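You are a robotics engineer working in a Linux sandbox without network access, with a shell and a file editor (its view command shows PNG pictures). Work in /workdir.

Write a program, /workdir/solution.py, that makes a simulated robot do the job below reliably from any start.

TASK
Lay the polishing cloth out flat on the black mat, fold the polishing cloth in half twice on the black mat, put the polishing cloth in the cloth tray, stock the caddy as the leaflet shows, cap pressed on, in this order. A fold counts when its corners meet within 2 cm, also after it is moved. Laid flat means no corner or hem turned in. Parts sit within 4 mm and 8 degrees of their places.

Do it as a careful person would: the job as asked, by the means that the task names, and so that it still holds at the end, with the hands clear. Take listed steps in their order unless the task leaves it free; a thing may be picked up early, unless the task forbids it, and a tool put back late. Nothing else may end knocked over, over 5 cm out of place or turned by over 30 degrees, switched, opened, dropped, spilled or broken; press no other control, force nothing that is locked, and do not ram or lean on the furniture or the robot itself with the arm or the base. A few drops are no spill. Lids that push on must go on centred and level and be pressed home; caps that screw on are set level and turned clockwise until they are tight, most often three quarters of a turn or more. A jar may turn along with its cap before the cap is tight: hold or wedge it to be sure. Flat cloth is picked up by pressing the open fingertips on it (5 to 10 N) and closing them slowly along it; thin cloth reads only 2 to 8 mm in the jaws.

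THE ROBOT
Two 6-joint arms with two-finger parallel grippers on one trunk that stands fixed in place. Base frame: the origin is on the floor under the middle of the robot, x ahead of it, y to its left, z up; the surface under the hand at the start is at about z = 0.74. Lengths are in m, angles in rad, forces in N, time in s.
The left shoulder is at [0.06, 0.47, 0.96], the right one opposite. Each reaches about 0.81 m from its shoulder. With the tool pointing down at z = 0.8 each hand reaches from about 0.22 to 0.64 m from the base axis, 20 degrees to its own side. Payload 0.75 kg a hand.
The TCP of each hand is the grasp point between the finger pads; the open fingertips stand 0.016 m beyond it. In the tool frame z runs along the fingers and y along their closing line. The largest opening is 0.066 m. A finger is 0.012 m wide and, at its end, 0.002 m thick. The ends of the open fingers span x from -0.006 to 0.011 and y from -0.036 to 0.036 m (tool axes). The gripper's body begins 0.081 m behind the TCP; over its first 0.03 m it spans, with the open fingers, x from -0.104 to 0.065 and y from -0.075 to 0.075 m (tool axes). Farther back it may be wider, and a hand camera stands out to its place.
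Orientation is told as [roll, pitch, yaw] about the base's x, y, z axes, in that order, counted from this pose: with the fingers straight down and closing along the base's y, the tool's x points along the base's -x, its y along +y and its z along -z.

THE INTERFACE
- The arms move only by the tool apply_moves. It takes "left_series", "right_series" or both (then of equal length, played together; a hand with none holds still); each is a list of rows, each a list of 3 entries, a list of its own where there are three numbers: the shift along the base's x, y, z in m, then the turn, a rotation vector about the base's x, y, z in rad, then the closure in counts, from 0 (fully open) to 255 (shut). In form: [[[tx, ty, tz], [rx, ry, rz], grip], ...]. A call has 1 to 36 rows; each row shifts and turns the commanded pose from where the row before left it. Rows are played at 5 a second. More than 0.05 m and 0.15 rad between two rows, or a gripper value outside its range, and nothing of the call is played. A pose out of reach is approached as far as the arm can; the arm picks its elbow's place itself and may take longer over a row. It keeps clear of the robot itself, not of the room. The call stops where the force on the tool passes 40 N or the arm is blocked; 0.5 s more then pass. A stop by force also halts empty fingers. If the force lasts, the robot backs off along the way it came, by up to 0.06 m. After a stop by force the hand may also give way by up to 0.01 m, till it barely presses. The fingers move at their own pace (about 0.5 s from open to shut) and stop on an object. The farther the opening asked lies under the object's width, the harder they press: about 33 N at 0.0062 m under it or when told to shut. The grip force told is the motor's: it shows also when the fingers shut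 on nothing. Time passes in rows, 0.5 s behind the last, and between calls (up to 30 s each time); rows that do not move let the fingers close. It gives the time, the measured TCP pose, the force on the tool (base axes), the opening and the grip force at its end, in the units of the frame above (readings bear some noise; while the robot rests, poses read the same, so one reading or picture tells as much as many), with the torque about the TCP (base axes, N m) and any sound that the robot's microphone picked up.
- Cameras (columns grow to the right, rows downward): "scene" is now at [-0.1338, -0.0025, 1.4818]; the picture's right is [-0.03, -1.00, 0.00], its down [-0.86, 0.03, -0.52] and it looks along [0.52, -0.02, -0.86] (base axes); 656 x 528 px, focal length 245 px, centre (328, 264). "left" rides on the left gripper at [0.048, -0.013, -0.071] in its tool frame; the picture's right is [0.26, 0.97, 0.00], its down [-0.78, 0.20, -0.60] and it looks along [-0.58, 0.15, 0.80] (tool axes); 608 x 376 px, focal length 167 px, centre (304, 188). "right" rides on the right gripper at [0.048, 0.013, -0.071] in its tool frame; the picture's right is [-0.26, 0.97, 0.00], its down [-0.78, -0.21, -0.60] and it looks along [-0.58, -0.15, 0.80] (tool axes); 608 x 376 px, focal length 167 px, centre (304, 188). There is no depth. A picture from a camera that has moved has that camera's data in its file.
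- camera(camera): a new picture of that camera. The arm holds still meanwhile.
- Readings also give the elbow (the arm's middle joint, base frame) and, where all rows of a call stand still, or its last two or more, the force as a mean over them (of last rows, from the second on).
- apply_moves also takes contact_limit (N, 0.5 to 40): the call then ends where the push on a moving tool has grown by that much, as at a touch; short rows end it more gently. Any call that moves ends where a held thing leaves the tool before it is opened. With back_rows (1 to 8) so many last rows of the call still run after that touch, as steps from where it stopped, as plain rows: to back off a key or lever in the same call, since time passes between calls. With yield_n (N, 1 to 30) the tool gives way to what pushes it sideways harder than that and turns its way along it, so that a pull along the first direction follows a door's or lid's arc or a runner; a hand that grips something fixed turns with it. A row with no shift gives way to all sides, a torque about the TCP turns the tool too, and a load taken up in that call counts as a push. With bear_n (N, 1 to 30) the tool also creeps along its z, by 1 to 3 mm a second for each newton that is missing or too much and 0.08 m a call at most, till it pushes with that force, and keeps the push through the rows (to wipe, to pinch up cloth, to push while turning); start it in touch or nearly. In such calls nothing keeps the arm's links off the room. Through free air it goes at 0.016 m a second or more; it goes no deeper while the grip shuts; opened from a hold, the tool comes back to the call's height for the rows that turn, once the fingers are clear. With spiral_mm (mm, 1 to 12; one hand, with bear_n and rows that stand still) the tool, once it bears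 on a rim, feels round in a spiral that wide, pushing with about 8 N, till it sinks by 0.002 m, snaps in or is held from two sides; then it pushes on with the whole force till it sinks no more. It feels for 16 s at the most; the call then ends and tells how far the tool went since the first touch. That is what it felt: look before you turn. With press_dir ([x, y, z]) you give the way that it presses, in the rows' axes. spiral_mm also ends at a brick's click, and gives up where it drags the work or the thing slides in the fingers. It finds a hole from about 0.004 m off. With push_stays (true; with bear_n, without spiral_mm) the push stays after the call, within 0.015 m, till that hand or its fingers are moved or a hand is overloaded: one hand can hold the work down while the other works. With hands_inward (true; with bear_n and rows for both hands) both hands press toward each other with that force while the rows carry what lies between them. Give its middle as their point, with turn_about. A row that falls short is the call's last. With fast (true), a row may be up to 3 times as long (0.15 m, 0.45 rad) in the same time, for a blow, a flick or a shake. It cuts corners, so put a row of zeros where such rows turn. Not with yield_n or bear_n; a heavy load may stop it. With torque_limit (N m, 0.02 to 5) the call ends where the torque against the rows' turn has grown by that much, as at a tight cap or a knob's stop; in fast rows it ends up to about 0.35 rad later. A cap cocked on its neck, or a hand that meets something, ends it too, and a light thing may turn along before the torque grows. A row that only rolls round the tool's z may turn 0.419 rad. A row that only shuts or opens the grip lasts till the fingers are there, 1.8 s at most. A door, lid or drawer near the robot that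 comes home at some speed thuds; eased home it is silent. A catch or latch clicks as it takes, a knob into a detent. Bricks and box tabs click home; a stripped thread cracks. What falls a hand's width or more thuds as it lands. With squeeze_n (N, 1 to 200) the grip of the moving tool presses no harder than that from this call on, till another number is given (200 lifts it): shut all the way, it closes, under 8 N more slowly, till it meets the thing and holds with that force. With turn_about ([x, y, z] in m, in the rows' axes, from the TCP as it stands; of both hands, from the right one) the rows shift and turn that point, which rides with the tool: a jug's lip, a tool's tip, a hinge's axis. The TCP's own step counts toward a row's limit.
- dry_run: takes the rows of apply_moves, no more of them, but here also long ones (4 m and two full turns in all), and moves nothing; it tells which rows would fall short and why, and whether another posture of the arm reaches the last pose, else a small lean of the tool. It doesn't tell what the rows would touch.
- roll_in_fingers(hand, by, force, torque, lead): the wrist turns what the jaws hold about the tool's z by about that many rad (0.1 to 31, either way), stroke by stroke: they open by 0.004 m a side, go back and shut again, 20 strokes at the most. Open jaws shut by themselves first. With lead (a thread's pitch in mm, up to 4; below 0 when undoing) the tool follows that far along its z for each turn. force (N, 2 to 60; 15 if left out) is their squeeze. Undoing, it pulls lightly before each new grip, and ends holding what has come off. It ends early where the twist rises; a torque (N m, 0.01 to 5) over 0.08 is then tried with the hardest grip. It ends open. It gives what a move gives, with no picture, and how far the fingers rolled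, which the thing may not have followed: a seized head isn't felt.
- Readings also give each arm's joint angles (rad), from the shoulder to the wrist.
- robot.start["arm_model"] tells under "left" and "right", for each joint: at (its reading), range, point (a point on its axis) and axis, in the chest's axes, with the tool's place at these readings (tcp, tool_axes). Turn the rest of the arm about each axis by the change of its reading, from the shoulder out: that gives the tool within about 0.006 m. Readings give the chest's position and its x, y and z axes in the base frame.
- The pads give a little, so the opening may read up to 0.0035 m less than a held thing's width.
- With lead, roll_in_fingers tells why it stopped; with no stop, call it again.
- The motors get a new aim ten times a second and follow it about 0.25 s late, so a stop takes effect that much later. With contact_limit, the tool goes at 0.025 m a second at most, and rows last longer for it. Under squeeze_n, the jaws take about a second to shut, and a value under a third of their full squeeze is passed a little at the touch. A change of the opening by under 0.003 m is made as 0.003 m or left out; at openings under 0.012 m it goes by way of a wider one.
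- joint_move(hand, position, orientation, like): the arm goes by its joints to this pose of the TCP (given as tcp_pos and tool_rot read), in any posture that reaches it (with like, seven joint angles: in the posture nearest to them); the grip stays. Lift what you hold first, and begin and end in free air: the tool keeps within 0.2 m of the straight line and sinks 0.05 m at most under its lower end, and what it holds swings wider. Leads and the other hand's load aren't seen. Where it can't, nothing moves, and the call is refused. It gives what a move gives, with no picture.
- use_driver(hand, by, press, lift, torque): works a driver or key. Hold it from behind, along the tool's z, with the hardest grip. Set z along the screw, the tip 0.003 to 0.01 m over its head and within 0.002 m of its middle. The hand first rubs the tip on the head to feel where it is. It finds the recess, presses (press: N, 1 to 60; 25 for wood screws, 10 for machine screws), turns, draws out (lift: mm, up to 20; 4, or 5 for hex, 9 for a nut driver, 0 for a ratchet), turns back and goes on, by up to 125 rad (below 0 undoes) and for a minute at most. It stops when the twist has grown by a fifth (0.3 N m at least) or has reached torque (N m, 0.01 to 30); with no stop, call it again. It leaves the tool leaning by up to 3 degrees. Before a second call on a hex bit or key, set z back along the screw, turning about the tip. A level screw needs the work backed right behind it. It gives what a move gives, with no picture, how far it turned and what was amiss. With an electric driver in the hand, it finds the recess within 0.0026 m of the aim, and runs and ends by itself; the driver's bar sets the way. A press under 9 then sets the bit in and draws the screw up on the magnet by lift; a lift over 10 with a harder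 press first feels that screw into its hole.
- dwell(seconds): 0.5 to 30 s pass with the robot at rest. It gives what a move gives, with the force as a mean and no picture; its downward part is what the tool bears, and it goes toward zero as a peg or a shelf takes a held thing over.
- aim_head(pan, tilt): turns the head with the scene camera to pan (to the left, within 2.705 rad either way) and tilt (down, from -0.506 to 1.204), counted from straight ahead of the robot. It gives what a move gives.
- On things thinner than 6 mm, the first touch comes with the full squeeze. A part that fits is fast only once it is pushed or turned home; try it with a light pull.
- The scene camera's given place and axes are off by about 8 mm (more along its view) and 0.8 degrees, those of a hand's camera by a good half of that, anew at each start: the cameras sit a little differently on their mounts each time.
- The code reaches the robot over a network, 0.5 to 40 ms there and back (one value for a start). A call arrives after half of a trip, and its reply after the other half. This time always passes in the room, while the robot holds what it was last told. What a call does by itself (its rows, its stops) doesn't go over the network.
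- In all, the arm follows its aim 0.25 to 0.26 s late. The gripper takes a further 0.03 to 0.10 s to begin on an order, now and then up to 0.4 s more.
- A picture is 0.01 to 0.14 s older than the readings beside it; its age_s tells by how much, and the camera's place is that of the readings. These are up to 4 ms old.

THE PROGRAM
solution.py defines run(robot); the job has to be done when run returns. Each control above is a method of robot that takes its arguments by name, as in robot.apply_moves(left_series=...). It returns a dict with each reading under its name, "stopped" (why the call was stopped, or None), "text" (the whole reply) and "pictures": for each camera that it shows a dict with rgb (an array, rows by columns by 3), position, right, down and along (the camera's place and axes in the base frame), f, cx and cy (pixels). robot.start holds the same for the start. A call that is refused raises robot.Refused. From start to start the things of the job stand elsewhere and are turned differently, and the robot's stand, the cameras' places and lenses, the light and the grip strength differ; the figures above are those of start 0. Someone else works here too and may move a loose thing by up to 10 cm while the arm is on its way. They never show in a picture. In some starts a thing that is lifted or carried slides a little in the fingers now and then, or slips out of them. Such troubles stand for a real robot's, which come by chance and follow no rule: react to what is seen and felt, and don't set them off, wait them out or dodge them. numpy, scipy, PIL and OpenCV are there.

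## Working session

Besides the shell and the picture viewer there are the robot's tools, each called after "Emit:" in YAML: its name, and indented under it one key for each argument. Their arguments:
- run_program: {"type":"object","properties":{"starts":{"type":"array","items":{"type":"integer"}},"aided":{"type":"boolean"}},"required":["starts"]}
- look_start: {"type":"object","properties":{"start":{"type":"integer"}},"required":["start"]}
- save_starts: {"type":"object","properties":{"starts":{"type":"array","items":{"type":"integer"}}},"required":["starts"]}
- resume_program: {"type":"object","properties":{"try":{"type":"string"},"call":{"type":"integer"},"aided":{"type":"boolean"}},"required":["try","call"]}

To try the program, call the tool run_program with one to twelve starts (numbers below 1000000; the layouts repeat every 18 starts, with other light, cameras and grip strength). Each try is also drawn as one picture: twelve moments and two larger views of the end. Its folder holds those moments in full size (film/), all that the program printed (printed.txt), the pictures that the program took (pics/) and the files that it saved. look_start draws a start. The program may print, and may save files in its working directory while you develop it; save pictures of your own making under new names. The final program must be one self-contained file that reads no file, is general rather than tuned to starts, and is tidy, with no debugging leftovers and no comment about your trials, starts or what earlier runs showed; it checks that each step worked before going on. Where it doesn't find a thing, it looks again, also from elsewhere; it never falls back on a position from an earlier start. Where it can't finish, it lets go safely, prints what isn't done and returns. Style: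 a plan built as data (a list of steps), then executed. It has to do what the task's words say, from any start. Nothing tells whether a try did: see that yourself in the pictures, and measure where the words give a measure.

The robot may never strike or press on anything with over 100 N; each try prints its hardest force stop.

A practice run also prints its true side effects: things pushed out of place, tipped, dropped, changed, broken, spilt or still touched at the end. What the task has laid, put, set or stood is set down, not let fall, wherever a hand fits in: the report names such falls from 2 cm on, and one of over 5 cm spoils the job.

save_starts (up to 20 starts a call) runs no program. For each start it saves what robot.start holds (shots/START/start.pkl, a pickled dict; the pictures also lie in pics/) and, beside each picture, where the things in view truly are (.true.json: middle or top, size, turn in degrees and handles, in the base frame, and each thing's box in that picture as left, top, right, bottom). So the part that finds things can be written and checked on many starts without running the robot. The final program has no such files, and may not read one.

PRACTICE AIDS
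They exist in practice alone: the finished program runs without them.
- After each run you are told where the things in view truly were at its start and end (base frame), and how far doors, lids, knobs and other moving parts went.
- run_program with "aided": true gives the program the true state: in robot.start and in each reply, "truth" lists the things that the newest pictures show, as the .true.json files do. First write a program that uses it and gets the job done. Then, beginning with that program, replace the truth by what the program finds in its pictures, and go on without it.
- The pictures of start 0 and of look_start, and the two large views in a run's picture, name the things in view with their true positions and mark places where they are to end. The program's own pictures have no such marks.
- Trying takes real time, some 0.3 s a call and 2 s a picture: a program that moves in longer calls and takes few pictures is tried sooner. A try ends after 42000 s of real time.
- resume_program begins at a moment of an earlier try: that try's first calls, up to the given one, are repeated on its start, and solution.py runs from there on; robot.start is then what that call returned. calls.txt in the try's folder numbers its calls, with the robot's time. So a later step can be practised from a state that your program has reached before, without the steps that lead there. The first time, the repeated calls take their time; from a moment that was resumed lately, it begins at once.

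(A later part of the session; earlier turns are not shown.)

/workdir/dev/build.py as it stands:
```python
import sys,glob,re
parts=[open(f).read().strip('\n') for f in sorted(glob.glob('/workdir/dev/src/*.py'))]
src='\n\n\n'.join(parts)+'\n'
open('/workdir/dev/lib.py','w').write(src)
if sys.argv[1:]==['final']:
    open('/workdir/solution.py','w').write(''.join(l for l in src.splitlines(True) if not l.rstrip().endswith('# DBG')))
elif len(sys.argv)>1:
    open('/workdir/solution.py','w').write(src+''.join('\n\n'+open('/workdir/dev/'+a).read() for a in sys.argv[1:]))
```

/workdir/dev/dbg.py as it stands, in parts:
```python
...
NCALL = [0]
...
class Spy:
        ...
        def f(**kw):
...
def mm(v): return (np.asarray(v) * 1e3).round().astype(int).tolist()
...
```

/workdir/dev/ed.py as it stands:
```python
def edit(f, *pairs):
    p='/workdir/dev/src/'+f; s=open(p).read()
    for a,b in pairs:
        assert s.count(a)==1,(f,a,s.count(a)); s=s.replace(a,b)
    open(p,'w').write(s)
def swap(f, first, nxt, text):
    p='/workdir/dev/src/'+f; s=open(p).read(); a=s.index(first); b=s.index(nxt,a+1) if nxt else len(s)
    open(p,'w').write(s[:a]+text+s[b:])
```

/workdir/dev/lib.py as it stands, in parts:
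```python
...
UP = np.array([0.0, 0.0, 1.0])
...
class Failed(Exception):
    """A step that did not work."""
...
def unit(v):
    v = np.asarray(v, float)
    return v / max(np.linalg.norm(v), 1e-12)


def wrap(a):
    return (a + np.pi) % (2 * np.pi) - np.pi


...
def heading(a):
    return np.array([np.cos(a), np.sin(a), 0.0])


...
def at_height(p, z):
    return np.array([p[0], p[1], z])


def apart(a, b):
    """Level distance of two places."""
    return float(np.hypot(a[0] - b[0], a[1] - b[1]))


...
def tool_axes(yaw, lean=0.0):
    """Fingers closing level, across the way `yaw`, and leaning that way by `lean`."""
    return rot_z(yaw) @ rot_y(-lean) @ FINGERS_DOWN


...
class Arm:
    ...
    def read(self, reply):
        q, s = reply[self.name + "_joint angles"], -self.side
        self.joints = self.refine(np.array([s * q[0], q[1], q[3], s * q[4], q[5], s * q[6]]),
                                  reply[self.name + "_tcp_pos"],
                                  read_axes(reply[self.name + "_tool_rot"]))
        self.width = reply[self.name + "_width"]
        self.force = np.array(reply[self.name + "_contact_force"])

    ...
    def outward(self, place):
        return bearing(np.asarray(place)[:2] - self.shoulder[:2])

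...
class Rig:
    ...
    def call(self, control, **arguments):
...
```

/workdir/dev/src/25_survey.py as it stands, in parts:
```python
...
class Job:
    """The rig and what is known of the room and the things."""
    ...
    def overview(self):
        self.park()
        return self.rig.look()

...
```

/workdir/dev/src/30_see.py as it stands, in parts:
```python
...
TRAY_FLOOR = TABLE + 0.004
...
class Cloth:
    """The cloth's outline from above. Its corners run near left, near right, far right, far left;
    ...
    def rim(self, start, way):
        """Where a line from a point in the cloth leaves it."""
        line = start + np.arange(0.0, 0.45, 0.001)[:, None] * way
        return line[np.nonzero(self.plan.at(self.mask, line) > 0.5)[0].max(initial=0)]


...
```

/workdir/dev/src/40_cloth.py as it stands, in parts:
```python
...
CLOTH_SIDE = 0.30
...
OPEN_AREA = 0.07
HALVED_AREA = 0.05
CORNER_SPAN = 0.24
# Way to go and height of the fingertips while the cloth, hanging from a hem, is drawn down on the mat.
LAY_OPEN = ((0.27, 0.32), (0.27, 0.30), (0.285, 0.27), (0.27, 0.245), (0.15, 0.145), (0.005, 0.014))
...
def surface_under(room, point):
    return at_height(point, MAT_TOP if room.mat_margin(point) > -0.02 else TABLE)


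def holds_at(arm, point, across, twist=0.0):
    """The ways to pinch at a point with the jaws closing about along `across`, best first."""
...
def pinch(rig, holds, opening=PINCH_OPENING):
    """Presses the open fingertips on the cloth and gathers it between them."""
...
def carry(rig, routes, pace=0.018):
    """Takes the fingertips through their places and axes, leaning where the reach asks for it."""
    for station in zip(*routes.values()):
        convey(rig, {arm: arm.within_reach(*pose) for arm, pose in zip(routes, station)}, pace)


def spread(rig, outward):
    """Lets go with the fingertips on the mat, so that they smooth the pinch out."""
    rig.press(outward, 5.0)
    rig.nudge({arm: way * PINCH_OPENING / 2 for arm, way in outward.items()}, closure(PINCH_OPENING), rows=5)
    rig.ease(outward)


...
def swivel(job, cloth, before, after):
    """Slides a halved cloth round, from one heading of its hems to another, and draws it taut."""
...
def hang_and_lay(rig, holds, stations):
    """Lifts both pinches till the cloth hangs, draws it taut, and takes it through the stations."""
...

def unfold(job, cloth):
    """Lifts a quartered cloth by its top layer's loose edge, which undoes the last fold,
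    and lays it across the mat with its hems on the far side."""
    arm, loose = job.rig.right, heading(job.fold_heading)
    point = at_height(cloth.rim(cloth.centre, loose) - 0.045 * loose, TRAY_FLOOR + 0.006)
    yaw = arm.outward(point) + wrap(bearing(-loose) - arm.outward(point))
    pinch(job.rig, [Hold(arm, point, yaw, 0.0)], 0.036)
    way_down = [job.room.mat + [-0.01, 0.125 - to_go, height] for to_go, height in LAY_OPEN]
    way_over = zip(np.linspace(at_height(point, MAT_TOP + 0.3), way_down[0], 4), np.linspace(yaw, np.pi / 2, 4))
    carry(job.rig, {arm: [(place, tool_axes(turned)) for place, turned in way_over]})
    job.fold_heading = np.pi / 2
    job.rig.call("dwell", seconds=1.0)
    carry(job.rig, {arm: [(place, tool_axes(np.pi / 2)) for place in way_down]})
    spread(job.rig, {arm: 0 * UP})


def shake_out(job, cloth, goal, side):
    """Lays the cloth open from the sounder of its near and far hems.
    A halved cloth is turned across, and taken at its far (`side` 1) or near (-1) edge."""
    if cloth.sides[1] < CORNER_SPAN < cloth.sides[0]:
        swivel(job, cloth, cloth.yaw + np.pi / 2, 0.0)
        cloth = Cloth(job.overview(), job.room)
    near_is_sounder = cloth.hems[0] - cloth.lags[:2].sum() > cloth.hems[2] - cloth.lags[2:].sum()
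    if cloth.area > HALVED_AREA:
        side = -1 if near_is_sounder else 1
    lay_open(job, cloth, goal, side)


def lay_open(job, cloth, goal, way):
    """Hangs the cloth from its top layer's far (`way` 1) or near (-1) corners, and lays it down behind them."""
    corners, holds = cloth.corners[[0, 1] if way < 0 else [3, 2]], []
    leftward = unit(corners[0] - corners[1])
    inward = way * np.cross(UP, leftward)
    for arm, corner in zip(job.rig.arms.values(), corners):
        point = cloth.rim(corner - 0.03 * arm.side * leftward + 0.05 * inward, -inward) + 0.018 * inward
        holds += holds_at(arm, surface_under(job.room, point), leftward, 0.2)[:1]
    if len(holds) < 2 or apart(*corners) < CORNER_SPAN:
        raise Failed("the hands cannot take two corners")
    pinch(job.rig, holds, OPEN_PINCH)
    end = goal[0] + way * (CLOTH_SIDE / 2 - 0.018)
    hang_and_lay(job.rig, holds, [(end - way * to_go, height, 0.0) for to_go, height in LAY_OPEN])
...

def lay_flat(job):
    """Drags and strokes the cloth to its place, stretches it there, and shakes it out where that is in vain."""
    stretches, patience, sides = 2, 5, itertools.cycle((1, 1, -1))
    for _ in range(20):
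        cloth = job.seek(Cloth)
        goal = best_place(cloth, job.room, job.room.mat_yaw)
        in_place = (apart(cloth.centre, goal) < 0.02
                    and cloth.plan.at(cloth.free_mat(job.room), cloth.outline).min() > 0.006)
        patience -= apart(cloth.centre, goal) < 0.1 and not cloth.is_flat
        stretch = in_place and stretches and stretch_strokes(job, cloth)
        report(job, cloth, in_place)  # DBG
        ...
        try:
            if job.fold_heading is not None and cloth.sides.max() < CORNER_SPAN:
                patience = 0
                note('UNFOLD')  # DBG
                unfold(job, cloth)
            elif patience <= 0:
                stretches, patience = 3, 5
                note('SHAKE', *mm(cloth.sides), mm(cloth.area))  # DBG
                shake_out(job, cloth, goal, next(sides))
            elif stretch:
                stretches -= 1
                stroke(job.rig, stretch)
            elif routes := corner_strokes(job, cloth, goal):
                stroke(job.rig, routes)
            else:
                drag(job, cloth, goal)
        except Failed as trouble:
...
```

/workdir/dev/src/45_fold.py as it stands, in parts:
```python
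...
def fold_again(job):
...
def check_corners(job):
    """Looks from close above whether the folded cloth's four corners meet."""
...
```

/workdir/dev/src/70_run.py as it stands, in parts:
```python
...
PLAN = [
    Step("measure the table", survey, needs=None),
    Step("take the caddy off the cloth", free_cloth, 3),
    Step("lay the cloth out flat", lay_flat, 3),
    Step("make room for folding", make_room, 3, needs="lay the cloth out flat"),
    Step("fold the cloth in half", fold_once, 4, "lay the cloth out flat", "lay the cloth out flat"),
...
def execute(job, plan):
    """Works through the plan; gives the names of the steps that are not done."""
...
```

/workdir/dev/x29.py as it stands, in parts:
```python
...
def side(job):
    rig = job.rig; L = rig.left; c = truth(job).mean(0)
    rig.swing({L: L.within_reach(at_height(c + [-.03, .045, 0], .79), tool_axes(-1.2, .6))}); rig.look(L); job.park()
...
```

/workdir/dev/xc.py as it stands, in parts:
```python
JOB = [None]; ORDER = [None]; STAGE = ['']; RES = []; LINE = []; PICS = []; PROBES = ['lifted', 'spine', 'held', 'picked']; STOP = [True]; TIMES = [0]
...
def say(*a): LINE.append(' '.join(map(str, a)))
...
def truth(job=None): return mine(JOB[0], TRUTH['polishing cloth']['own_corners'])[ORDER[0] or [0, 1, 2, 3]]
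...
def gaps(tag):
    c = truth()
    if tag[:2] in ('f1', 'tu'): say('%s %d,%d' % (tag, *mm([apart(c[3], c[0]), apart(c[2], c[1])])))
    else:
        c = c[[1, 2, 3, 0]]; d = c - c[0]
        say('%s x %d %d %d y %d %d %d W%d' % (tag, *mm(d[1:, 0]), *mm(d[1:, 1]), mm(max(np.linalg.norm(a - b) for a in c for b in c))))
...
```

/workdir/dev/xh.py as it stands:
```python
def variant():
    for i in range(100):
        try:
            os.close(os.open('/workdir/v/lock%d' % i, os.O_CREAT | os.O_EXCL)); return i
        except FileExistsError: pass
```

```bash
cd /workdir/dev && cat > /tmp/e.py <<'E'
from ed import *
s=open('src/40_cloth.py').read()
a=s.index('def unfold(job'); b=s.index('def lay_flat')
open('src/40_cloth.py','w').write(s[:a]+'''def unfold(job, cloth):
    """Lifts a quartered cloth by its top layer's loose edge, which undoes the last fold,
    and lays it across the mat with its hems on the far side."""
    rig, arm, loose = job.rig, job.rig.right, heading(job.fold_heading)
    point = at_height(cloth.rim(cloth.centre, loose) - 0.045 * loose, TRAY_FLOOR + 0.006)
    holds = [hold for hold in holds_at(arm, point, np.cross(UP, loose)) if heading(hold.yaw) @ loose < 0]
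    if not holds:
        raise Failed("the folded cloth is out of reach")
    pinch(rig, holds[:1], 0.036)
    down = [job.room.mat + [-0.01, to_go - 0.125, height] for to_go, height in LAY_OPEN]
    over = np.linspace(at_height(point, down[0][2]), down[0], 4)
    yaws = np.linspace(arm.outward(point) + wrap(holds[0].yaw - arm.outward(point)), np.pi / 2, 4)
    carry(rig, {arm: [(place, tool_axes(yaw)) for place, yaw in zip(over, yaws)]})
    job.fold_heading = -np.pi / 2
    rig.call("dwell", seconds=2.0)
    carry(rig, {arm: [(place, tool_axes(np.pi / 2)) for place in down]})
    spread(rig, {arm: 0 * UP})


def shake_out(job, cloth, goal, other_edge):
    """Hangs the cloth from the sounder of its near and far hems, or from the other, and lays it down behind it.
    A halved cloth is taken by its hems, which are turned to the far side first."""
    if cloth.sides[1] < CORNER_SPAN < cloth.sides[0]:
        swivel(job, cloth, cloth.yaw + np.pi / 2, 0.0)
        cloth = Cloth(job.overview(), job.room)
    near_is_sounder = cloth.hems[0] - cloth.lags[:2].sum() > cloth.hems[2] - cloth.lags[2:].sum()
    way = -1 if (near_is_sounder and cloth.area > HALVED_AREA) != other_edge else 1
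    corners, holds = cloth.corners[[0, 1] if way < 0 else [3, 2]], []
    leftward = unit(corners[0] - corners[1])
    inward = way * np.cross(UP, leftward)
    for arm, corner in zip(job.rig.arms.values(), corners):
        point = cloth.rim(corner - 0.03 * arm.side * leftward + 0.05 * inward, -inward) + 0.018 * inward
        holds += holds_at(arm, surface_under(job.room, point), leftward, 0.2)[:1]
    if len(holds) < 2 or apart(*corners) < CORNER_SPAN:
        raise Failed("the hands cannot take two corners")
    pinch(job.rig, holds, OPEN_PINCH)
    end = goal[0] + way * (CLOTH_SIDE / 2 - 0.018)
    hang_and_lay(job.rig, holds, [(end - way * to_go, height, 0.0) for to_go, height in LAY_OPEN])
    spread(job.rig, {hold.arm: hold.arm.side * leftward for hold in holds})


'''+s[b:])
edit('40_cloth.py',
('stretches, patience, sides = 2, 5, itertools.cycle((1, 1, -1))','stretches, patience, other_edge = 2, 5, itertools.cycle((False, False, True))'),
('next(sides)','next(other_edge)'),
('HALVED_AREA = 0.05\n','HALVED_AREA = 0.053\n'))
E
PYTHONPATH=. python3 /tmp/e.py
cat >> xc.py <<'E'
def probe_corners(job, v, corner, corners):
    say('m%d' % mm(max([apart(p, q) for p in corners for q in corners] + [0])))
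    pickle.dump(dict(rgb=v.rgb, place=v.place, axes=v.axes, f=v.f, centre=v.centre, c=truth(), corner=corner, way=job.fold_heading), open('view_%d.pkl' % NCALL[0], 'wb'))
E
cat > x71.py <<'E'
# cloth only; the first round has a landing error; redo from the tray or from the mat
OFFS = [(-15, 0), (-12, 10), (0, -16), (0, 16), (18, 0), (12, -12), (-12, -10), (-20, 0), (12, -10), (0, 12), (-14, 4), (0, -12)]
def main(robot):
    global FLAP_ALONG, FLAP_OUT, OPEN_PINCH
    V = variant() % 12; say('V%d' % V); STOP[0] = False; PROBES[:] = []
    OPEN_PINCH = 0.045; old = FLAP_ALONG, FLAP_OUT; rounds = [0]
    FLAP_ALONG, FLAP_OUT = ((f[0], np.array(f[1]) - d / 1e3) for f, d in zip(old, OFFS[V]))
    def second(job):
        global FLAP_ALONG, FLAP_OUT, OPEN_PINCH
        rounds[0] += 1
        try: fold_again(job)
        finally: FLAP_ALONG, FLAP_OUT = old; OPEN_PINCH = (0.045, 0.035)[V // 2 % 2]
        gaps('f2')
        try: check_corners(job)
        except Failed:
            if V % 2 and rounds[0] == 1: raise
    def flat(job):
        if NCALL[0] > 650: raise SystemError
        lay_flat(job)
    import dataclasses
    plan = PLAN[:9]; plan[6] = dataclasses.replace(plan[6], action=second); plan[2] = dataclasses.replace(plan[2], action=flat)
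    try:
        job = JOB[0] = Job(Spy(robot)); say(execute(job, plan))
    except SystemError: pass
    finally: print(' | '.join(l for l in LINE if not l.startswith(('dz', 'seen', 'flap', 'creep', 's0', 'hover', 'w', 'F-', 'F0', 'F1', 'F2', 'f2@', 't-', 't0', 't1', 't2'))))
E
cd .. && rm -f v/lock*; python3 dev/build.py dbg.py xh.py xc.py x71.py
```

```text
(no output)
```

Emit:
run_program:
  starts: [760,762,763,764,765,766,767,768,769,770,771,772]
  aided: true

```text
start 760: the program ran to its end; ended at 515 s after 359 calls; force stops 0; side effects: none; picture: runs/182_start760/film.png
truly, at the start (base frame, m): polishing cloth middle [0.359, 0.364, 0.74], its own corners [[0.184, 0.476, 0.708], [0.245, 0.184, 0.741], [0.538, 0.256, 0.742], [0.463, 0.548, 0.741]], 100% lying open; black mat top [0.455, -0.05, 0.742], turned -90.0 degrees; cloth tray top [0.405, -0.406, 0.744], turned -100.0 degrees; cleaning caddy middle [0.551, 0.295, 0.756], turned 95.0 degrees; dropper bottle middle [0.582, -0.495, 0.78], turned 120.0 degrees; dust blower middle [0.616, -0.421, 0.797], turned -32.0 degrees; swab tube middle [0.551, -0.568, 0.78], turned 48.0 degrees; dropper cap middle [0.608, -0.346, 0.75], turned 62.0 degrees; cloth tray middle [0.405, -0.406, 0.752], turned -100.0 degrees
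truly, at the end (base frame, m): polishing cloth middle [0.403, -0.398, 0.749], its own corners [[0.337, -0.312, 0.749], [0.343, -0.325, 0.745], [0.342, -0.322, 0.747], [0.347, -0.311, 0.749]], 26% lying open; black mat top [0.455, -0.05, 0.742], turned -90.0 degrees; cloth tray top [0.405, -0.406, 0.744], turned -100.0 degrees; cleaning caddy middle [0.591, 0.302, 0.756], turned 95.0 degrees; dropper bottle middle [0.582, -0.495, 0.78], turned 120.0 degrees; dust blower middle [0.616, -0.421, 0.797], turned -32.0 degrees; swab tube middle [0.551, -0.568, 0.78], turned 48.0 degrees; dropper cap middle [0.608, -0.346, 0.75], turned 62.0 degrees; cloth tray middle [0.405, -0.406, 0.752], turned -100.0 degrees
V4 | N-14,1,-5,0 | flat7 | turn@205 4,4 | f2 x 4 18 23 y 2 -2 1 W23 | tray@354 x -1 4 -6 y 3 14 13 W15 | m10 | []

start 762: the program ran to its end; ended at 1460 s after 828 calls; force stops 0; side effects: none; picture: runs/182_start762/film.png
truly, at the start (base frame, m): polishing cloth middle [0.333, 0.284, 0.739], its own corners [[0.195, 0.444, 0.712], [0.194, 0.141, 0.707], [0.476, 0.131, 0.744], [0.481, 0.433, 0.741]], 100% lying open; black mat top [0.455, -0.05, 0.742], turned -90.0 degrees; cloth tray top [0.365, -0.395, 0.744], turned -90.0 degrees; cleaning caddy middle [0.591, 0.314, 0.756], turned 40.0 degrees; dropper bottle middle [0.611, -0.399, 0.78], turned -141.0 degrees; dust blower middle [0.501, -0.579, 0.797], turned -57.0 degrees; swab tube middle [0.602, -0.299, 0.78], turned -66.0 degrees; dropper cap middle [0.647, -0.464, 0.75], turned -48.0 degrees; cloth tray middle [0.365, -0.395, 0.752], turned -90.0 degrees
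truly, at the end (base frame, m): polishing cloth middle [0.484, -0.046, 0.749], its own corners [[0.584, -0.195, 0.743], [0.496, 0.04, 0.752], [0.546, 0.117, 0.747], [0.441, -0.022, 0.743]], 34% lying open; black mat top [0.455, -0.05, 0.742], turned -90.0 degrees; cloth tray top [0.365, -0.395, 0.744], turned -90.0 degrees; cleaning caddy middle [0.591, 0.314, 0.756], turned 40.0 degrees; dropper bottle middle [0.611, -0.399, 0.78], turned -141.0 degrees; dust blower middle [0.501, -0.579, 0.797], turned -57.0 degrees; swab tube middle [0.602, -0.299, 0.78], turned -66.0 degrees; dropper cap middle [0.647, -0.464, 0.75], turned -48.0 degrees; cloth tray middle [0.365, -0.395, 0.752], turned -90.0 degrees
Could not fold the cloth in half again: a place is out of the left arm's reach.
Laying the cloth out again: the hands cannot take two corners.
Could not lay the cloth out flat: the cloth does not lie flat.
Could not lay the cloth out flat: the cloth does not lie flat.
V9 | flat6 | turn@149 4,14 | f2 x 2 -5 4 y 12 25 18 W26 | FAIL@257 | UNFOLD | SHAKE 144 305 24 | SHAKE 172 319 32 | SHAKE 153 305 29 | FAIL@548 | SHAKE 152 312 30 | SHAKE 142 342 31 | FAIL@825

start 763: the program ran to its end; ended at 1384 s after 789 calls; force stops 0; side effects: none; picture: runs/182_start763/film.png
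truly, at the start (base frame, m): polishing cloth middle [0.383, 0.274, 0.742], its own corners [[0.263, 0.46, 0.741], [0.201, 0.164, 0.74], [0.495, 0.096, 0.744], [0.547, 0.388, 0.775]], 100% lying open; black mat top [0.455, -0.05, 0.742], turned -90.0 degrees; cloth tray top [0.373, -0.416, 0.744], turned -93.0 degrees; cleaning caddy middle [0.571, 0.316, 0.756], turned 100.0 degrees; dropper bottle middle [0.59, -0.338, 0.78], turned 133.0 degrees; dust blower middle [0.572, -0.589, 0.797], turned -32.0 degrees; swab tube middle [0.599, -0.509, 0.78], turned -102.0 degrees; dropper cap middle [0.652, -0.345, 0.75], turned -81.0 degrees; cloth tray middle [0.373, -0.416, 0.752], turned -93.0 degrees
truly, at the end (base frame, m): polishing cloth middle [0.484, -0.054, 0.748], its own corners [[0.57, -0.193, 0.743], [0.401, 0.036, 0.744], [0.559, 0.123, 0.747], [0.486, -0.058, 0.743]], 42% lying open; black mat top [0.455, -0.05, 0.742], turned -90.0 degrees; cloth tray top [0.373, -0.416, 0.744], turned -93.0 degrees; cleaning caddy middle [0.571, 0.316, 0.756], turned 100.0 degrees; dropper bottle middle [0.59, -0.338, 0.78], turned 133.0 degrees; dust blower middle [0.572, -0.589, 0.797], turned -32.0 degrees; swab tube middle [0.599, -0.509, 0.78], turned -102.0 degrees; cloth tray middle [0.373, -0.416, 0.752], turned -93.0 degrees
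Could not fold the cloth in half again: a place is out of the left arm's reach.
Laying the cloth out again: the hands cannot take two corners.
Laying the cloth out again: the hands cannot take two corners.
Could not lay the cloth out flat: the cloth does not lie flat.
Could not lay the cloth out flat: the cloth does not lie flat.
V3 | flat4 | turn@127 5,2 | f2 x 1 -4 -16 y 2 20 25 W31 | FAIL@237 | UNFOLD | SHAKE 154 264 27 | SHAKE 211 285 34 | SHAKE 214 290 34 | SHAKE 216 283 34 | FAIL@508 | SHAKE 203 307 34 | SHAKE 213 309 35 | FAIL@786

start 764: the program ran to its end; ended at 1178 s after 699 calls; force stops 0; side effects: none; picture: runs/182_start764/film.png
truly, at the start (base frame, m): polishing cloth middle [0.363, 0.347, 0.741], its own corners [[0.224, 0.52, 0.741], [0.193, 0.219, 0.736], [0.493, 0.181, 0.742], [0.525, 0.482, 0.741]], 100% lying open; black mat top [0.455, -0.05, 0.742], turned -90.0 degrees; cloth tray top [0.375, -0.396, 0.744], turned -87.0 degrees; cleaning caddy middle [0.609, 0.339, 0.756], turned 52.0 degrees; dropper bottle middle [0.566, -0.418, 0.78], turned 56.0 degrees; dust blower middle [0.505, -0.565, 0.797], turned -72.0 degrees; swab tube middle [0.727, -0.376, 0.78], turned 8.0 degrees; dropper cap middle [0.556, -0.346, 0.75], turned 36.0 degrees; cloth tray middle [0.375, -0.396, 0.752], turned -87.0 degrees
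truly, at the end (base frame, m): polishing cloth middle [0.432, -0.026, 0.745], its own corners [[0.58, 0.055, 0.743], [0.288, 0.041, 0.754], [0.288, 0.041, 0.744], [0.579, 0.043, 0.743]], 51% lying open; black mat top [0.455, -0.05, 0.742], turned -90.0 degrees; cloth tray top [0.375, -0.396, 0.744], turned -87.0 degrees; cleaning caddy middle [0.609, 0.339, 0.756], turned 52.0 degrees; dropper bottle middle [0.566, -0.418, 0.78], turned 56.0 degrees; dust blower middle [0.505, -0.565, 0.797], turned -72.0 degrees; swab tube middle [0.727, -0.376, 0.78], turned 8.0 degrees; dropper cap middle [0.556, -0.346, 0.75], turned 36.0 degrees; cloth tray middle [0.375, -0.396, 0.752], turned -87.0 degrees
Could not keep the cloth's corners together: the cloth's corners do not meet.
Could not fold the cloth in half again: the fingers did not get both layers of the halved cloth.
V8 | flat4 | turn@130 4,4 | f2 x 4 21 24 y 1 -14 -23 W33 | tray@287 x -1 13 16 y 4 21 20 W26 | m24 | FAIL@292 | UNFOLD | SHAKE 145 341 34 | SHAKE 292 298 56 | N-10,2,-2,-42 | N-10,-3,-5,-38 | SHAKE 308 310 87 | N-7,3,-9,10 | flat21 | turn@609 5,12 | t6/0 | t6/3 | FAIL@695

start 765: the program ran to its end; ended at 1600 s after 942 calls; force stops 0; side effects: none; picture: runs/182_start765/film.png
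truly, at the start (base frame, m): polishing cloth middle [0.35, 0.335, 0.74], its own corners [[0.223, 0.517, 0.741], [0.19, 0.22, 0.706], [0.468, 0.161, 0.743], [0.521, 0.458, 0.741]], 100% lying open; black mat top [0.455, -0.05, 0.742], turned -90.0 degrees; cloth tray top [0.394, -0.402, 0.744], turned -95.0 degrees; cleaning caddy middle [0.578, 0.24, 0.756], turned -138.0 degrees; dropper bottle middle [0.579, -0.333, 0.78], turned -178.0 degrees; dust blower middle [0.579, -0.467, 0.797], turned 62.0 degrees; swab tube middle [0.652, -0.556, 0.78], turned -134.0 degrees; dropper cap middle [0.582, -0.547, 0.75], turned -125.0 degrees; cloth tray middle [0.394, -0.402, 0.752], turned -95.0 degrees
truly, at the end (base frame, m): polishing cloth middle [0.4, -0.038, 0.744], its own corners [[0.559, -0.182, 0.743], [0.521, 0.1, 0.743], [0.255, 0.09, 0.753], [0.269, -0.171, 0.743]], 94% lying open; black mat top [0.455, -0.05, 0.742], turned -90.0 degrees; cloth tray top [0.394, -0.402, 0.744], turned -95.0 degrees; cleaning caddy middle [0.581, 0.253, 0.756], turned -140.0 degrees; dropper bottle middle [0.579, -0.333, 0.78], turned -178.0 degrees; dust blower middle [0.579, -0.467, 0.797], turned 62.0 degrees; swab tube middle [0.652, -0.556, 0.78], turned -134.0 degrees; dropper cap middle [0.582, -0.547, 0.75], turned -125.0 degrees; cloth tray middle [0.394, -0.402, 0.752], turned -95.0 degrees
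Could not fold the cloth in half again: a place is out of the left arm's reach.
Could not lay the cloth out flat: the cloth does not lie flat.
Could not lay the cloth out flat: the cloth does not lie flat.
V1 | F3,-2,-2,0 | flat5 | turn@169 8,6 | f2 x 8 -5 -4 y 1 14 10 W18 | FAIL@276 | UNFOLD | SHAKE 158 292 35 | N-3,-10,-13,-6 | N-5,-15,-12,1 | N-6,-15,-9,-1 | N-4,-18,-11,1 | SHAKE 308 302 85 | N-1,-28,-11,-3 | N-1,-13,-10,-2 | N-4,-16,-10,-1 | N-4,-19,-10,0 | N-5,-15,-5,-7 | SHAKE 303 303 85 | N-7,-7,0,-37 | N-7,-7,-4,-37 | N-8,-3,-12,-27 | N-8,-4,-13,-24 | N-5,-5,-14,-24 | SHAKE 303 303 86 | N-8,-15,-12,-30 | N-9,-13,-15,-23 | N-9,-15,-27,-12 | FAIL@612 | N-10,-9,-2,-32 | N-10,-8,-5,-31 | N-9,-8,-4,-29 | N-8,-9,-6,-25 | SHAKE 302 309 86 | N-9,-16,-8,-34 | N-12,-11,-9,-29 | N-11,-11,-8,-25 | N-11,-11,-10,-24 | SHAKE 301 307 85 | N-10,-9,-2,-30 | N-7,-8,-9,-23 | N-11,-5,-12,-27 | SHAKE 300 307 85 | N-18,-10,-34,-30 | N-8,-9,-27,-13 | N-6,-7,-19,-19 | N-6,-8,-23,-8 | N-4,-7,-19,-11 | SHAKE 303 307 86 | FAIL@939

start 766: the program ran to its end; ended at 1416 s after 803 calls; force stops 0; side effects: none; picture: runs/182_start766/film.png
truly, at the start (base frame, m): polishing cloth middle [0.418, 0.292, 0.743], its own corners [[0.298, 0.476, 0.741], [0.238, 0.181, 0.741], [0.534, 0.117, 0.744], [0.588, 0.389, 0.744]], 100% lying open; black mat top [0.455, -0.05, 0.742], turned -90.0 degrees; cloth tray top [0.408, -0.408, 0.744], turned -95.0 degrees; cleaning caddy middle [0.598, 0.298, 0.756], turned 126.0 degrees; dropper bottle middle [0.617, -0.411, 0.78], turned 164.0 degrees; dust blower middle [0.481, -0.591, 0.797], turned -20.0 degrees; swab tube middle [0.666, -0.576, 0.78], turned 98.0 degrees; dropper cap middle [0.685, -0.323, 0.75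], turned 83.0 degrees; cloth tray middle [0.408, -0.408, 0.752], turned -95.0 degrees
truly, at the end (base frame, m): polishing cloth middle [0.467, -0.045, 0.749], its own corners [[0.566, -0.187, 0.743], [0.36, 0.014, 0.76], [0.562, 0.115, 0.745], [0.54, -0.059, 0.743]], 41% lying open; black mat top [0.455, -0.05, 0.742], turned -90.0 degrees; cloth tray top [0.408, -0.408, 0.744], turned -95.0 degrees; cleaning caddy middle [0.598, 0.298, 0.756], turned 126.0 degrees; dropper bottle middle [0.617, -0.411, 0.78], turned 164.0 degrees; dust blower middle [0.481, -0.591, 0.797], turned -20.0 degrees; swab tube middle [0.666, -0.576, 0.78], turned 98.0 degrees; dropper cap middle [0.685, -0.323, 0.75], turned 83.0 degrees; cloth tray middle [0.408, -0.408, 0.752], turned -95.0 degrees
Could not fold the cloth in half again: a place is out of the left arm's reach.
Laying the cloth out again: the hands cannot take two corners.
Could not lay the cloth out flat: the cloth does not lie flat.
Laying the cloth out again: a place is out of the left arm's reach.
Laying the cloth out again: a place is out of the left arm's reach.
Could not lay the cloth out flat: the cloth does not lie flat.
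V11 | flat5 | turn@141 7,7 | f2 x 5 13 10 y 4 -15 -13 W21 | FAIL@250 | UNFOLD | N-64,-230,-55,-93 | SHAKE 196 309 34 | N-59,-157,17,-224 | SHAKE 190 327 34 | SHAKE 235 273 35 | FAIL@529 | SHAKE 231 276 35 | SHAKE 242 265 35 | FAIL@800

start 767: the program ran to its end; ended at 403 s after 274 calls; force stops 0; side effects: none; picture: runs/182_start767/film.png
truly, at the start (base frame, m): polishing cloth middle [0.35, 0.292, 0.74], its own corners [[0.216, 0.469, 0.741], [0.188, 0.169, 0.713], [0.475, 0.123, 0.742], [0.516, 0.422, 0.741]], 100% lying open; black mat top [0.455, -0.1, 0.742], turned -90.0 degrees; cloth tray top [0.373, -0.461, 0.744], turned -88.0 degrees; cleaning caddy middle [0.615, 0.242, 0.756], turned -178.0 degrees; dropper bottle middle [0.527, -0.577, 0.78], turned 100.0 degrees; dust blower middle [0.695, -0.478, 0.797], turned -38.0 degrees; swab tube middle [0.597, -0.456, 0.78], turned -54.0 degrees; dropper cap middle [0.632, -0.402, 0.75], turned -170.0 degrees; cloth tray middle [0.373, -0.461, 0.752], turned -88.0 degrees
truly, at the end (base frame, m): polishing cloth middle [0.38, -0.456, 0.75], its own corners [[0.335, -0.376, 0.749], [0.301, -0.383, 0.745], [0.301, -0.38, 0.748], [0.339, -0.373, 0.749]], 27% lying open; black mat top [0.455, -0.1, 0.742], turned -90.0 degrees; cloth tray top [0.373, -0.461, 0.744], turned -88.0 degrees; cleaning caddy middle [0.615, 0.242, 0.756], turned -178.0 degrees; dropper bottle middle [0.527, -0.577, 0.78], turned 100.0 degrees; dust blower middle [0.695, -0.478, 0.797], turned -38.0 degrees; swab tube middle [0.597, -0.456, 0.78], turned -54.0 degrees; dropper cap middle [0.632, -0.402, 0.75], turned -170.0 degrees; cloth tray middle [0.373, -0.461, 0.752], turned -88.0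 degrees
Could not put the cloth in the tray: the cloth's corners do not meet.
Could not put the cloth in the tray: the cloth's corners do not meet.
Could not put the cloth in the tray: the cloth's corners do not meet.
V2 | flat4 | turn@124 4,4 | f2 x 5 22 23 y 2 -32 -43 W49 | FAIL@269 | FAIL@271 | FAIL@273 | ['put the cloth in the tray', "keep the cloth's corners together"]

start 768: the program ran to its end; ended at 1520 s after 927 calls; force stops 0; side effects: none; picture: runs/182_start768/film.png
truly, at the start (base frame, m): polishing cloth middle [0.349, 0.283, 0.74], its own corners [[0.189, 0.424, 0.716], [0.208, 0.123, 0.741], [0.51, 0.147, 0.742], [0.481, 0.448, 0.741]], 100% lying open; black mat top [0.455, -0.1, 0.742], turned -90.0 degrees; cloth tray top [0.368, -0.452, 0.744], turned -88.0 degrees; cleaning caddy middle [0.593, 0.322, 0.756], turned -171.0 degrees; dropper bottle middle [0.646, -0.459, 0.78], turned 123.0 degrees; dust blower middle [0.528, -0.578, 0.797], turned 176.0 degrees; swab tube middle [0.45, -0.627, 0.78], turned -31.0 degrees; dropper cap middle [0.686, -0.524, 0.75], turned -96.0 degrees; cloth tray middle [0.368, -0.452, 0.752], turned -88.0 degrees
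truly, at the end (base frame, m): polishing cloth middle [0.373, -0.451, 0.749], its own corners [[0.302, -0.382, 0.745], [0.294, -0.392, 0.748], [0.304, -0.389, 0.755], [0.311, -0.387, 0.745]], 26% lying open; black mat top [0.455, -0.1, 0.742], turned -90.0 degrees; cloth tray top [0.368, -0.452, 0.744], turned -88.0 degrees; cleaning caddy middle [0.593, 0.322, 0.756], turned -171.0 degrees; dropper bottle middle [0.646, -0.459, 0.78], turned 123.0 degrees; dust blower middle [0.528, -0.578, 0.797], turned 176.0 degrees; swab tube middle [0.45, -0.627, 0.78], turned -31.0 degrees; dropper cap middle [0.686, -0.524, 0.75], turned -96.0 degrees; cloth tray middle [0.368, -0.452, 0.752], turned -88.0 degrees
Could not fold the cloth in half again: a place is out of the left arm's reach.
Could not lay the cloth out flat: the cloth does not lie flat.
V7 | flat5 | turn@142 6,4 | f2 x 4 -15 -18 y 1 -15 -18 W29 | FAIL@258 | UNFOLD | SHAKE 159 312 28 | N-7,-4,-15,5 | N-4,-3,-16,-11 | N-5,-2,-15,0 | SHAKE 310 304 87 | N-18,-32,-9,-5 | N-20,-38,-9,4 | SHAKE 307 298 85 | N-18,-17,-4,-13 | N-20,-22,-4,-7 | N-22,-17,-7,-5 | N-25,-13,-9,0 | SHAKE 315 300 86 | N-14,-13,-14,4 | FAIL@607 | N-21,-14,-9,2 | N-12,-8,-12,-5 | flat30 | turn@705 6,11 | t7/3 | t8/2 | f2 x 4 -7 -4 y 10 15 5 W17 | tray@922 x -9 -17 -7 y 5 -5 -2 W18 | m13 | []

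start 769: the program ran to its end; ended at 1063 s after 656 calls; force stops 0; side effects: none; picture: runs/182_start769/film.png
truly, at the start (base frame, m): polishing cloth middle [0.355, 0.367, 0.74], its own corners [[0.24, 0.557, 0.741], [0.191, 0.264, 0.702], [0.462, 0.185, 0.742], [0.533, 0.479, 0.741]], 100% lying open; black mat top [0.455, -0.05, 0.742], turned -90.0 degrees; cloth tray top [0.408, -0.308, 0.745], turned 87.0 degrees; cleaning caddy middle [0.537, 0.284, 0.756], turned -101.0 degrees; dropper bottle middle [0.512, -0.464, 0.78], turned 158.0 degrees; dust blower middle [0.656, -0.552, 0.797], turned 6.0 degrees; swab tube middle [0.441, -0.505, 0.78], turned -87.0 degrees; dropper cap middle [0.684, -0.435, 0.75], turned 91.0 degrees; cloth tray middle [0.408, -0.308, 0.753], turned 87.0 degrees
truly, at the end (base frame, m): polishing cloth middle [0.443, -0.028, 0.744], its own corners [[0.296, -0.171, 0.743], [0.579, -0.185, 0.743], [0.593, 0.114, 0.745], [0.296, 0.113, 0.743]], 98% lying open; black mat top [0.455, -0.05, 0.742], turned -90.0 degrees; cloth tray top [0.408, -0.308, 0.745], turned 87.0 degrees; cleaning caddy middle [0.577, 0.274, 0.756], turned -102.0 degrees; dropper bottle middle [0.512, -0.464, 0.78], turned 158.0 degrees; dust blower middle [0.656, -0.552, 0.797], turned 6.0 degrees; swab tube middle [0.441, -0.505, 0.78], turned -87.0 degrees; dropper cap middle [0.684, -0.435, 0.75], turned 91.0 degrees; cloth tray middle [0.408, -0.308, 0.753], turned 87.0 degrees
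Could not keep the cloth's corners together: the cloth's corners do not meet.
Laying the cloth out again: the fingers did not pick the cloth up.
Could not lay the cloth out flat: the cloth does not lie flat.
V10 | flat4 | turn@151 5,4 | f2 x 5 -24 -22 y 0 13 5 W32 | tray@304 x 1 -14 -17 y 3 -25 -34 W42 | m32 | FAIL@309 | UNFOLD | SHAKE 143 283 28 | SHAKE 185 336 47 | SHAKE 292 290 59 | N-40,-90,-6,-1 | SHAKE 301 293 71 | N-42,-41,-2,-5 | N-10,-12,-11,-3 | FAIL@653

start 770: the program ran to its end; ended at 1560 s after 901 calls; force stops 0; side effects: none; picture: runs/182_start770/film.png
truly, at the start (base frame, m): polishing cloth middle [0.339, 0.299, 0.74], its own corners [[0.195, 0.463, 0.726], [0.191, 0.161, 0.712], [0.479, 0.142, 0.745], [0.492, 0.444, 0.741]], 100% lying open; black mat top [0.455, -0.05, 0.742], turned -90.0 degrees; cloth tray top [0.373, -0.397, 0.744], turned -94.0 degrees; cleaning caddy middle [0.558, 0.228, 0.757], turned 66.0 degrees; dropper bottle middle [0.442, -0.601, 0.78], turned -68.0 degrees; dust blower middle [0.59, -0.461, 0.797], turned 141.0 degrees; swab tube middle [0.623, -0.374, 0.78], turned 97.0 degrees; dropper cap middle [0.529, -0.528, 0.75], turned -117.0 degrees; cloth tray middle [0.373, -0.397, 0.752], turned -94.0 degrees
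truly, at the end (base frame, m): polishing cloth middle [0.484, -0.037, 0.75], its own corners [[0.564, -0.226, 0.743], [0.408, -0.001, 0.751], [0.57, 0.038, 0.744], [0.318, -0.061, 0.745]], 54% lying open; black mat top [0.455, -0.05, 0.742], turned -90.0 degrees; cloth tray top [0.373, -0.397, 0.744], turned -94.0 degrees; cleaning caddy middle [0.627, 0.237, 0.756], turned 81.0 degrees; dropper bottle middle [0.442, -0.601, 0.78], turned -68.0 degrees; dust blower middle [0.59, -0.461, 0.797], turned 141.0 degrees; swab tube middle [0.623, -0.374, 0.78], turned 97.0 degrees; dropper cap middle [0.529, -0.528, 0.75], turned -117.0 degrees; cloth tray middle [0.373, -0.397, 0.752], turned -94.0 degrees
Could not keep the cloth's corners together: the cloth's corners do not meet.
Laying the cloth out again: the hands cannot take two corners.
Could not lay the cloth out flat: the cloth does not lie flat.
Laying the cloth out again: the hands cannot take two corners.
Could not lay the cloth out flat: the cloth does not lie flat.
V6 | flat4 | turn@141 4,3 | f2 x 2 -10 -2 y 1 -15 -27 W28 | tray@316 x 0 13 16 y 2 -12 -12 W22 | m23 | FAIL@321 | UNFOLD | SHAKE 159 307 30 | SHAKE 195 322 38 | SHAKE 218 311 44 | FAIL@639 | SHAKE 152 306 31 | SHAKE 211 307 42 | SHAKE 250 337 46 | FAIL@900

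start 771: the program ran to its end; ended at 482 s after 317 calls; force stops 0; side effects: none; picture: runs/182_start771/film.png
truly, at the start (base frame, m): polishing cloth middle [0.346, 0.282, 0.74], its own corners [[0.213, 0.46, 0.741], [0.192, 0.161, 0.704], [0.47, 0.111, 0.744], [0.513, 0.411, 0.741]], 100% lying open; black mat top [0.455, -0.05, 0.742], turned -90.0 degrees; cloth tray top [0.393, -0.436, 0.744], turned -88.0 degrees; cleaning caddy middle [0.597, 0.25, 0.756], turned 102.0 degrees; dropper bottle middle [0.652, -0.333, 0.78], turned -154.0 degrees; dust blower middle [0.711, -0.5, 0.797], turned -66.0 degrees; swab tube middle [0.629, -0.405, 0.78], turned 26.0 degrees; dropper cap middle [0.553, -0.335, 0.75], turned 77.0 degrees; cloth tray middle [0.393, -0.436, 0.752], turned -88.0 degrees
truly, at the end (base frame, m): polishing cloth middle [0.391, -0.423, 0.749], its own corners [[0.315, -0.358, 0.752], [0.323, -0.349, 0.745], [0.322, -0.347, 0.747], [0.323, -0.345, 0.749]], 26% lying open; black mat top [0.455, -0.05, 0.742], turned -90.0 degrees; cloth tray top [0.393, -0.436, 0.744], turned -88.0 degrees; cleaning caddy middle [0.597, 0.25, 0.756], turned 102.0 degrees; dropper bottle middle [0.652, -0.333, 0.78], turned -154.0 degrees; dust blower middle [0.711, -0.5, 0.797], turned -66.0 degrees; swab tube middle [0.629, -0.405, 0.78], turned 26.0 degrees; dropper cap middle [0.553, -0.335, 0.75], turned 77.0 degrees; cloth tray middle [0.393, -0.436, 0.752], turned -88.0 degrees
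V0 | flat4 | turn@130 6,3 | f2 x 2 1 3 y 2 3 -3 W7 | tray@311 x -1 0 -8 y 2 4 -9 W16 | m17 | []

start 772: the program ran to its end; ended at 1314 s after 811 calls; force stops 0; side effects: none; picture: runs/182_start772/film.png
truly, at the start (base frame, m): polishing cloth middle [0.349, 0.298, 0.741], its own corners [[0.213, 0.473, 0.741], [0.188, 0.173, 0.714], [0.477, 0.131, 0.744], [0.514, 0.428, 0.741]], 100% lying open; black mat top [0.455, -0.05, 0.742], turned -90.0 degrees; cloth tray top [0.378, -0.414, 0.744], turned -90.0 degrees; cleaning caddy middle [0.566, 0.367, 0.756], turned -122.0 degrees; dropper bottle middle [0.564, -0.343, 0.78], turned -120.0 degrees; dust blower middle [0.555, -0.435, 0.797], turned -102.0 degrees; swab tube middle [0.662, -0.397, 0.78], turned -64.0 degrees; dropper cap middle [0.672, -0.5, 0.75], turned 95.0 degrees; cloth tray middle [0.378, -0.414, 0.752], turned -90.0 degrees
truly, at the end (base frame, m): polishing cloth middle [0.382, -0.41, 0.75], its own corners [[0.314, -0.336, 0.754], [0.315, -0.334, 0.745], [0.314, -0.333, 0.751], [0.322, -0.333, 0.751]], 26% lying open; black mat top [0.455, -0.05, 0.742], turned -90.0 degrees; cloth tray top [0.378, -0.414, 0.744], turned -90.0 degrees; cleaning caddy middle [0.566, 0.367, 0.756], turned -122.0 degrees; dropper bottle middle [0.564, -0.343, 0.78], turned -120.0 degrees; dust blower middle [0.555, -0.435, 0.797], turned -102.0 degrees; swab tube middle [0.662, -0.397, 0.78], turned -64.0 degrees; cloth tray middle [0.378, -0.414, 0.752], turned -90.0 degrees
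Could not fold the cloth in half again: a place is out of the left arm's reach.
Could not lay the cloth out flat: the cloth does not lie flat.
V5 | flat4 | turn@135 5,6 | f2 x 5 20 18 y 0 -19 -17 W28 | FAIL@245 | UNFOLD | N56,-271,36,-222 | SHAKE 113 363 26 | SHAKE 343 141 32 | N-21,1,-248,78 | SHAKE 296 284 43 | N-22,-8,-3,-9 | FAIL@572 | N-13,6,-1,-5 | flat28 | turn@665 4,3 | t3/7 | f2 x 2 9 6 y 3 -1 -3 W10 | tray@806 x -1 7 -1 y 1 1 -2 W9 | m4 | []
```

```bash
cd /workdir
for s in 764 769 770 762; do ls runs/182_start$s/pics | grep scene.png | tr '\n' ' ' | sed 's/_scene.png//g'; echo; done; for s in 764 765 766 768; do ls runs/181_start$s/pics | grep scene.png | tr '\n' ' '| sed 's/_scene.png//g'; echo; done; cat dev/mont.py
```

```text
000 003 042 043 044 065 080 097 098 099 100 134 135 136 152 153 154 208 224 280 281 285 286 287 320 321 322 323 331 364 392 403 418 430 441 474 486 498 510 520 548 561 576 591 601 602 603 604 635 636 637 648 649 650 671 684 705 718 
000 003 042 043 070 071 092 107 121 122 123 124 156 157 158 174 175 176 228 244 294 295 299 300 301 336 337 338 339 347 383 417 429 441 454 465 492 504 517 527 539 574 586 598 608 618 659 672 683 
000 003 042 043 044 067 085 100 101 102 113 149 150 151 165 166 167 189 202 249 265 313 314 318 319 320 351 352 353 354 362 408 435 450 461 475 489 501 514 553 565 580 591 604 615 627 629 644 656 669 685 694 706 718 731 744 756 766 778 806 817 827 841 854 868 892 902 914 926 941 
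000 003 042 043 044 057 072 088 107 122 123 124 125 157 158 159 175 176 177 226 239 289 290 295 324 354 365 381 392 405 416 447 462 473 488 503 516 528 538 551 563 575 577 592 607 618 633 644 657 672 682 710 721 734 744 756 766 794 806 818 831 842 853 
000 003 042 043 044 065 080 095 096 097 098 133 134 135 149 150 151 201 217 270 271 272 273 306 307 308 309 342 378 393 408 420 432 443 455 485 497 511 523 533 571 582 597 610 621 655 666 678 
000 003 042 043 044 081 105 125 137 138 139 164 165 198 199 200 209 210 211 267 284 338 339 340 341 372 373 374 375 407 440 455 470 485 497 511 540 552 564 575 585 627 640 655 667 677 689 690 
000 003 042 043 044 070 089 105 118 131 132 133 134 168 169 170 186 187 188 234 250 299 300 301 302 336 337 338 339 374 405 418 429 439 451 484 497 510 524 536 537 538 539 568 569 570 580 581 582 626 641 691 692 693 694 724 725 726 727 
000 003 042 043 044 070 086 104 119 135 150 151 152 153 190 191 192 206 207 208 259 277 328 329 330 331 362 363 364 365 395 439 452 464 476 488 502 515 526 552 563 577 589 601 612 643 655 665 678 689 699 700 
import sys,cv2,numpy as np,glob
cols=int(sys.argv[1]); ims=[]
for a in sys.argv[2:]:
    r,ns=a.split(':')
    for n in ns.split(','):
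        f=glob.glob(f'/workdir/runs/{r}/pics/{int(n):03d}_*.png')[0]; im=cv2.resize(cv2.imread(f),(608,376)); cv2.putText(im,r[-3:]+' '+n,(4,16),0,.55,(0,0,255),2); ims.append(im)
while len(ims)%cols: ims.append(ims[0]*0)
cv2.imwrite('/workdir/v/a.png',np.vstack([np.hstack(ims[i:i+cols]) for i in range(0,len(ims),cols)]))
```

```bash
cd /workdir && cat > dev/mont2.py <<'E'
import sys,cv2,numpy as np,glob
cols=int(sys.argv[1]); ims=[]
for a in sys.argv[2:]:
    r,ns=a.split(':')
    for n in ns.split(','):
        f=glob.glob(f'/workdir/runs/{r}/pics/{int(n):03d}_*.png')[0]; im=cv2.resize(cv2.imread(f)[195:305,275:405],(260,220),interpolation=cv2.INTER_CUBIC); cv2.putText(im,r[:3]+' '+r[-3:]+' '+n,(4,16),0,.5,(255,255,255),1); ims.append(im)
while len(ims)%cols: ims.append(ims[0]*0)
cv2.imwrite('/workdir/v/a.png',np.vstack([np.hstack(ims[i:i+cols]) for i in range(0,len(ims),cols)]))
E
python3 dev/mont2.py 4 182_start764:364,392 182_start769:383,417 182_start770:408,435 181_start764:354,365 181_start765:407,440 181_start766:374,405 181_start768:395,439 181_start767:3,3
```

```text
Traceback (most recent call last):
  File "/workdir/dev/mont2.py", line 6, in <module>
    f=glob.glob(f'/workdir/runs/{r}/pics/{int(n):03d}_*.png')[0]; im=cv2.resize(cv2.imread(f)[195:305,275:405],(260,220),interpolation=cv2.INTER_CUBIC); cv2.putText(im,r[:3]+' '+r[-3:]+' '+n,(4,16),0,.5,(255,255,255),1); ims.append(im)
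      ~~~~~~~~~~~~~~~~~~~~~~~~~~~~~~~~~~~~~~~~~~~~~~~~~~~~~~~^^^
IndexError: list index out of range
```

View /workdir/v/a.png

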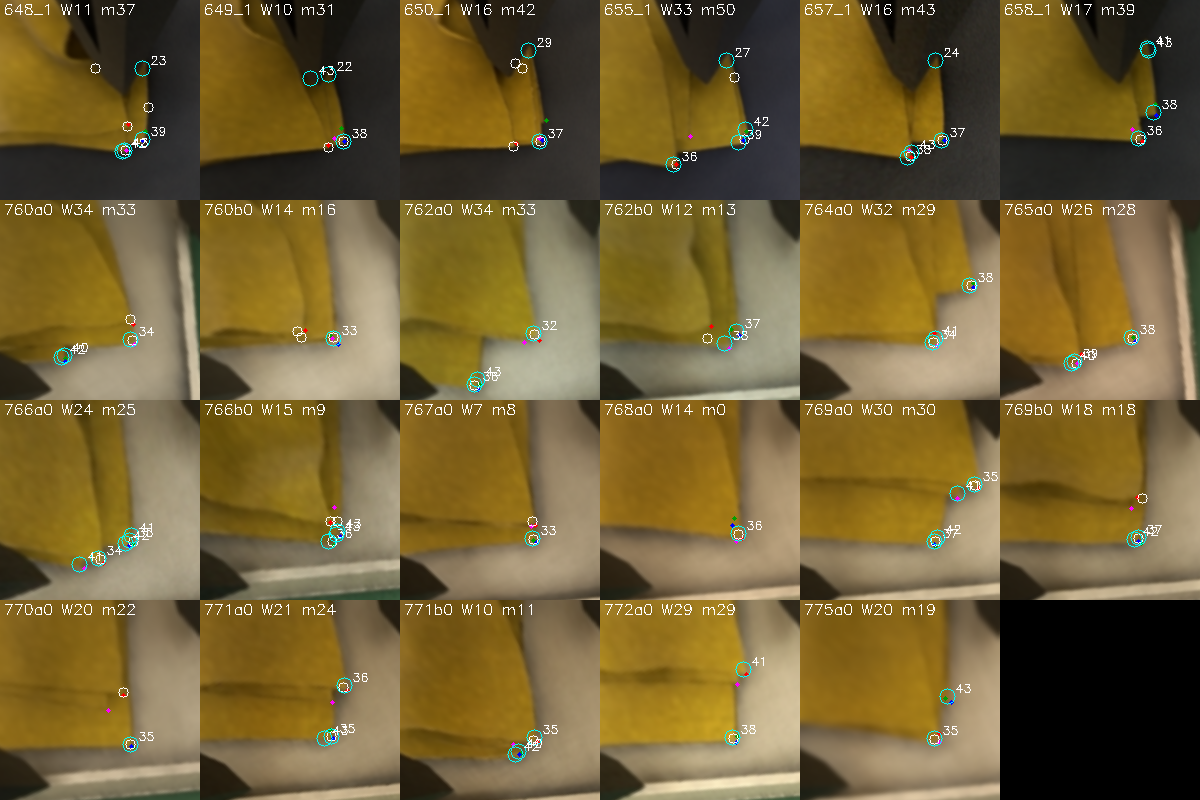

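```bash
cd /workdir && python3 dev/mont2.py 4 182_start764:364,392 182_start769:383,417 182_start770:408,435 181_start764:342,378 181_start765:407,440 181_start766:374,405 181_start768:395,439
```

```text
(no output)
```

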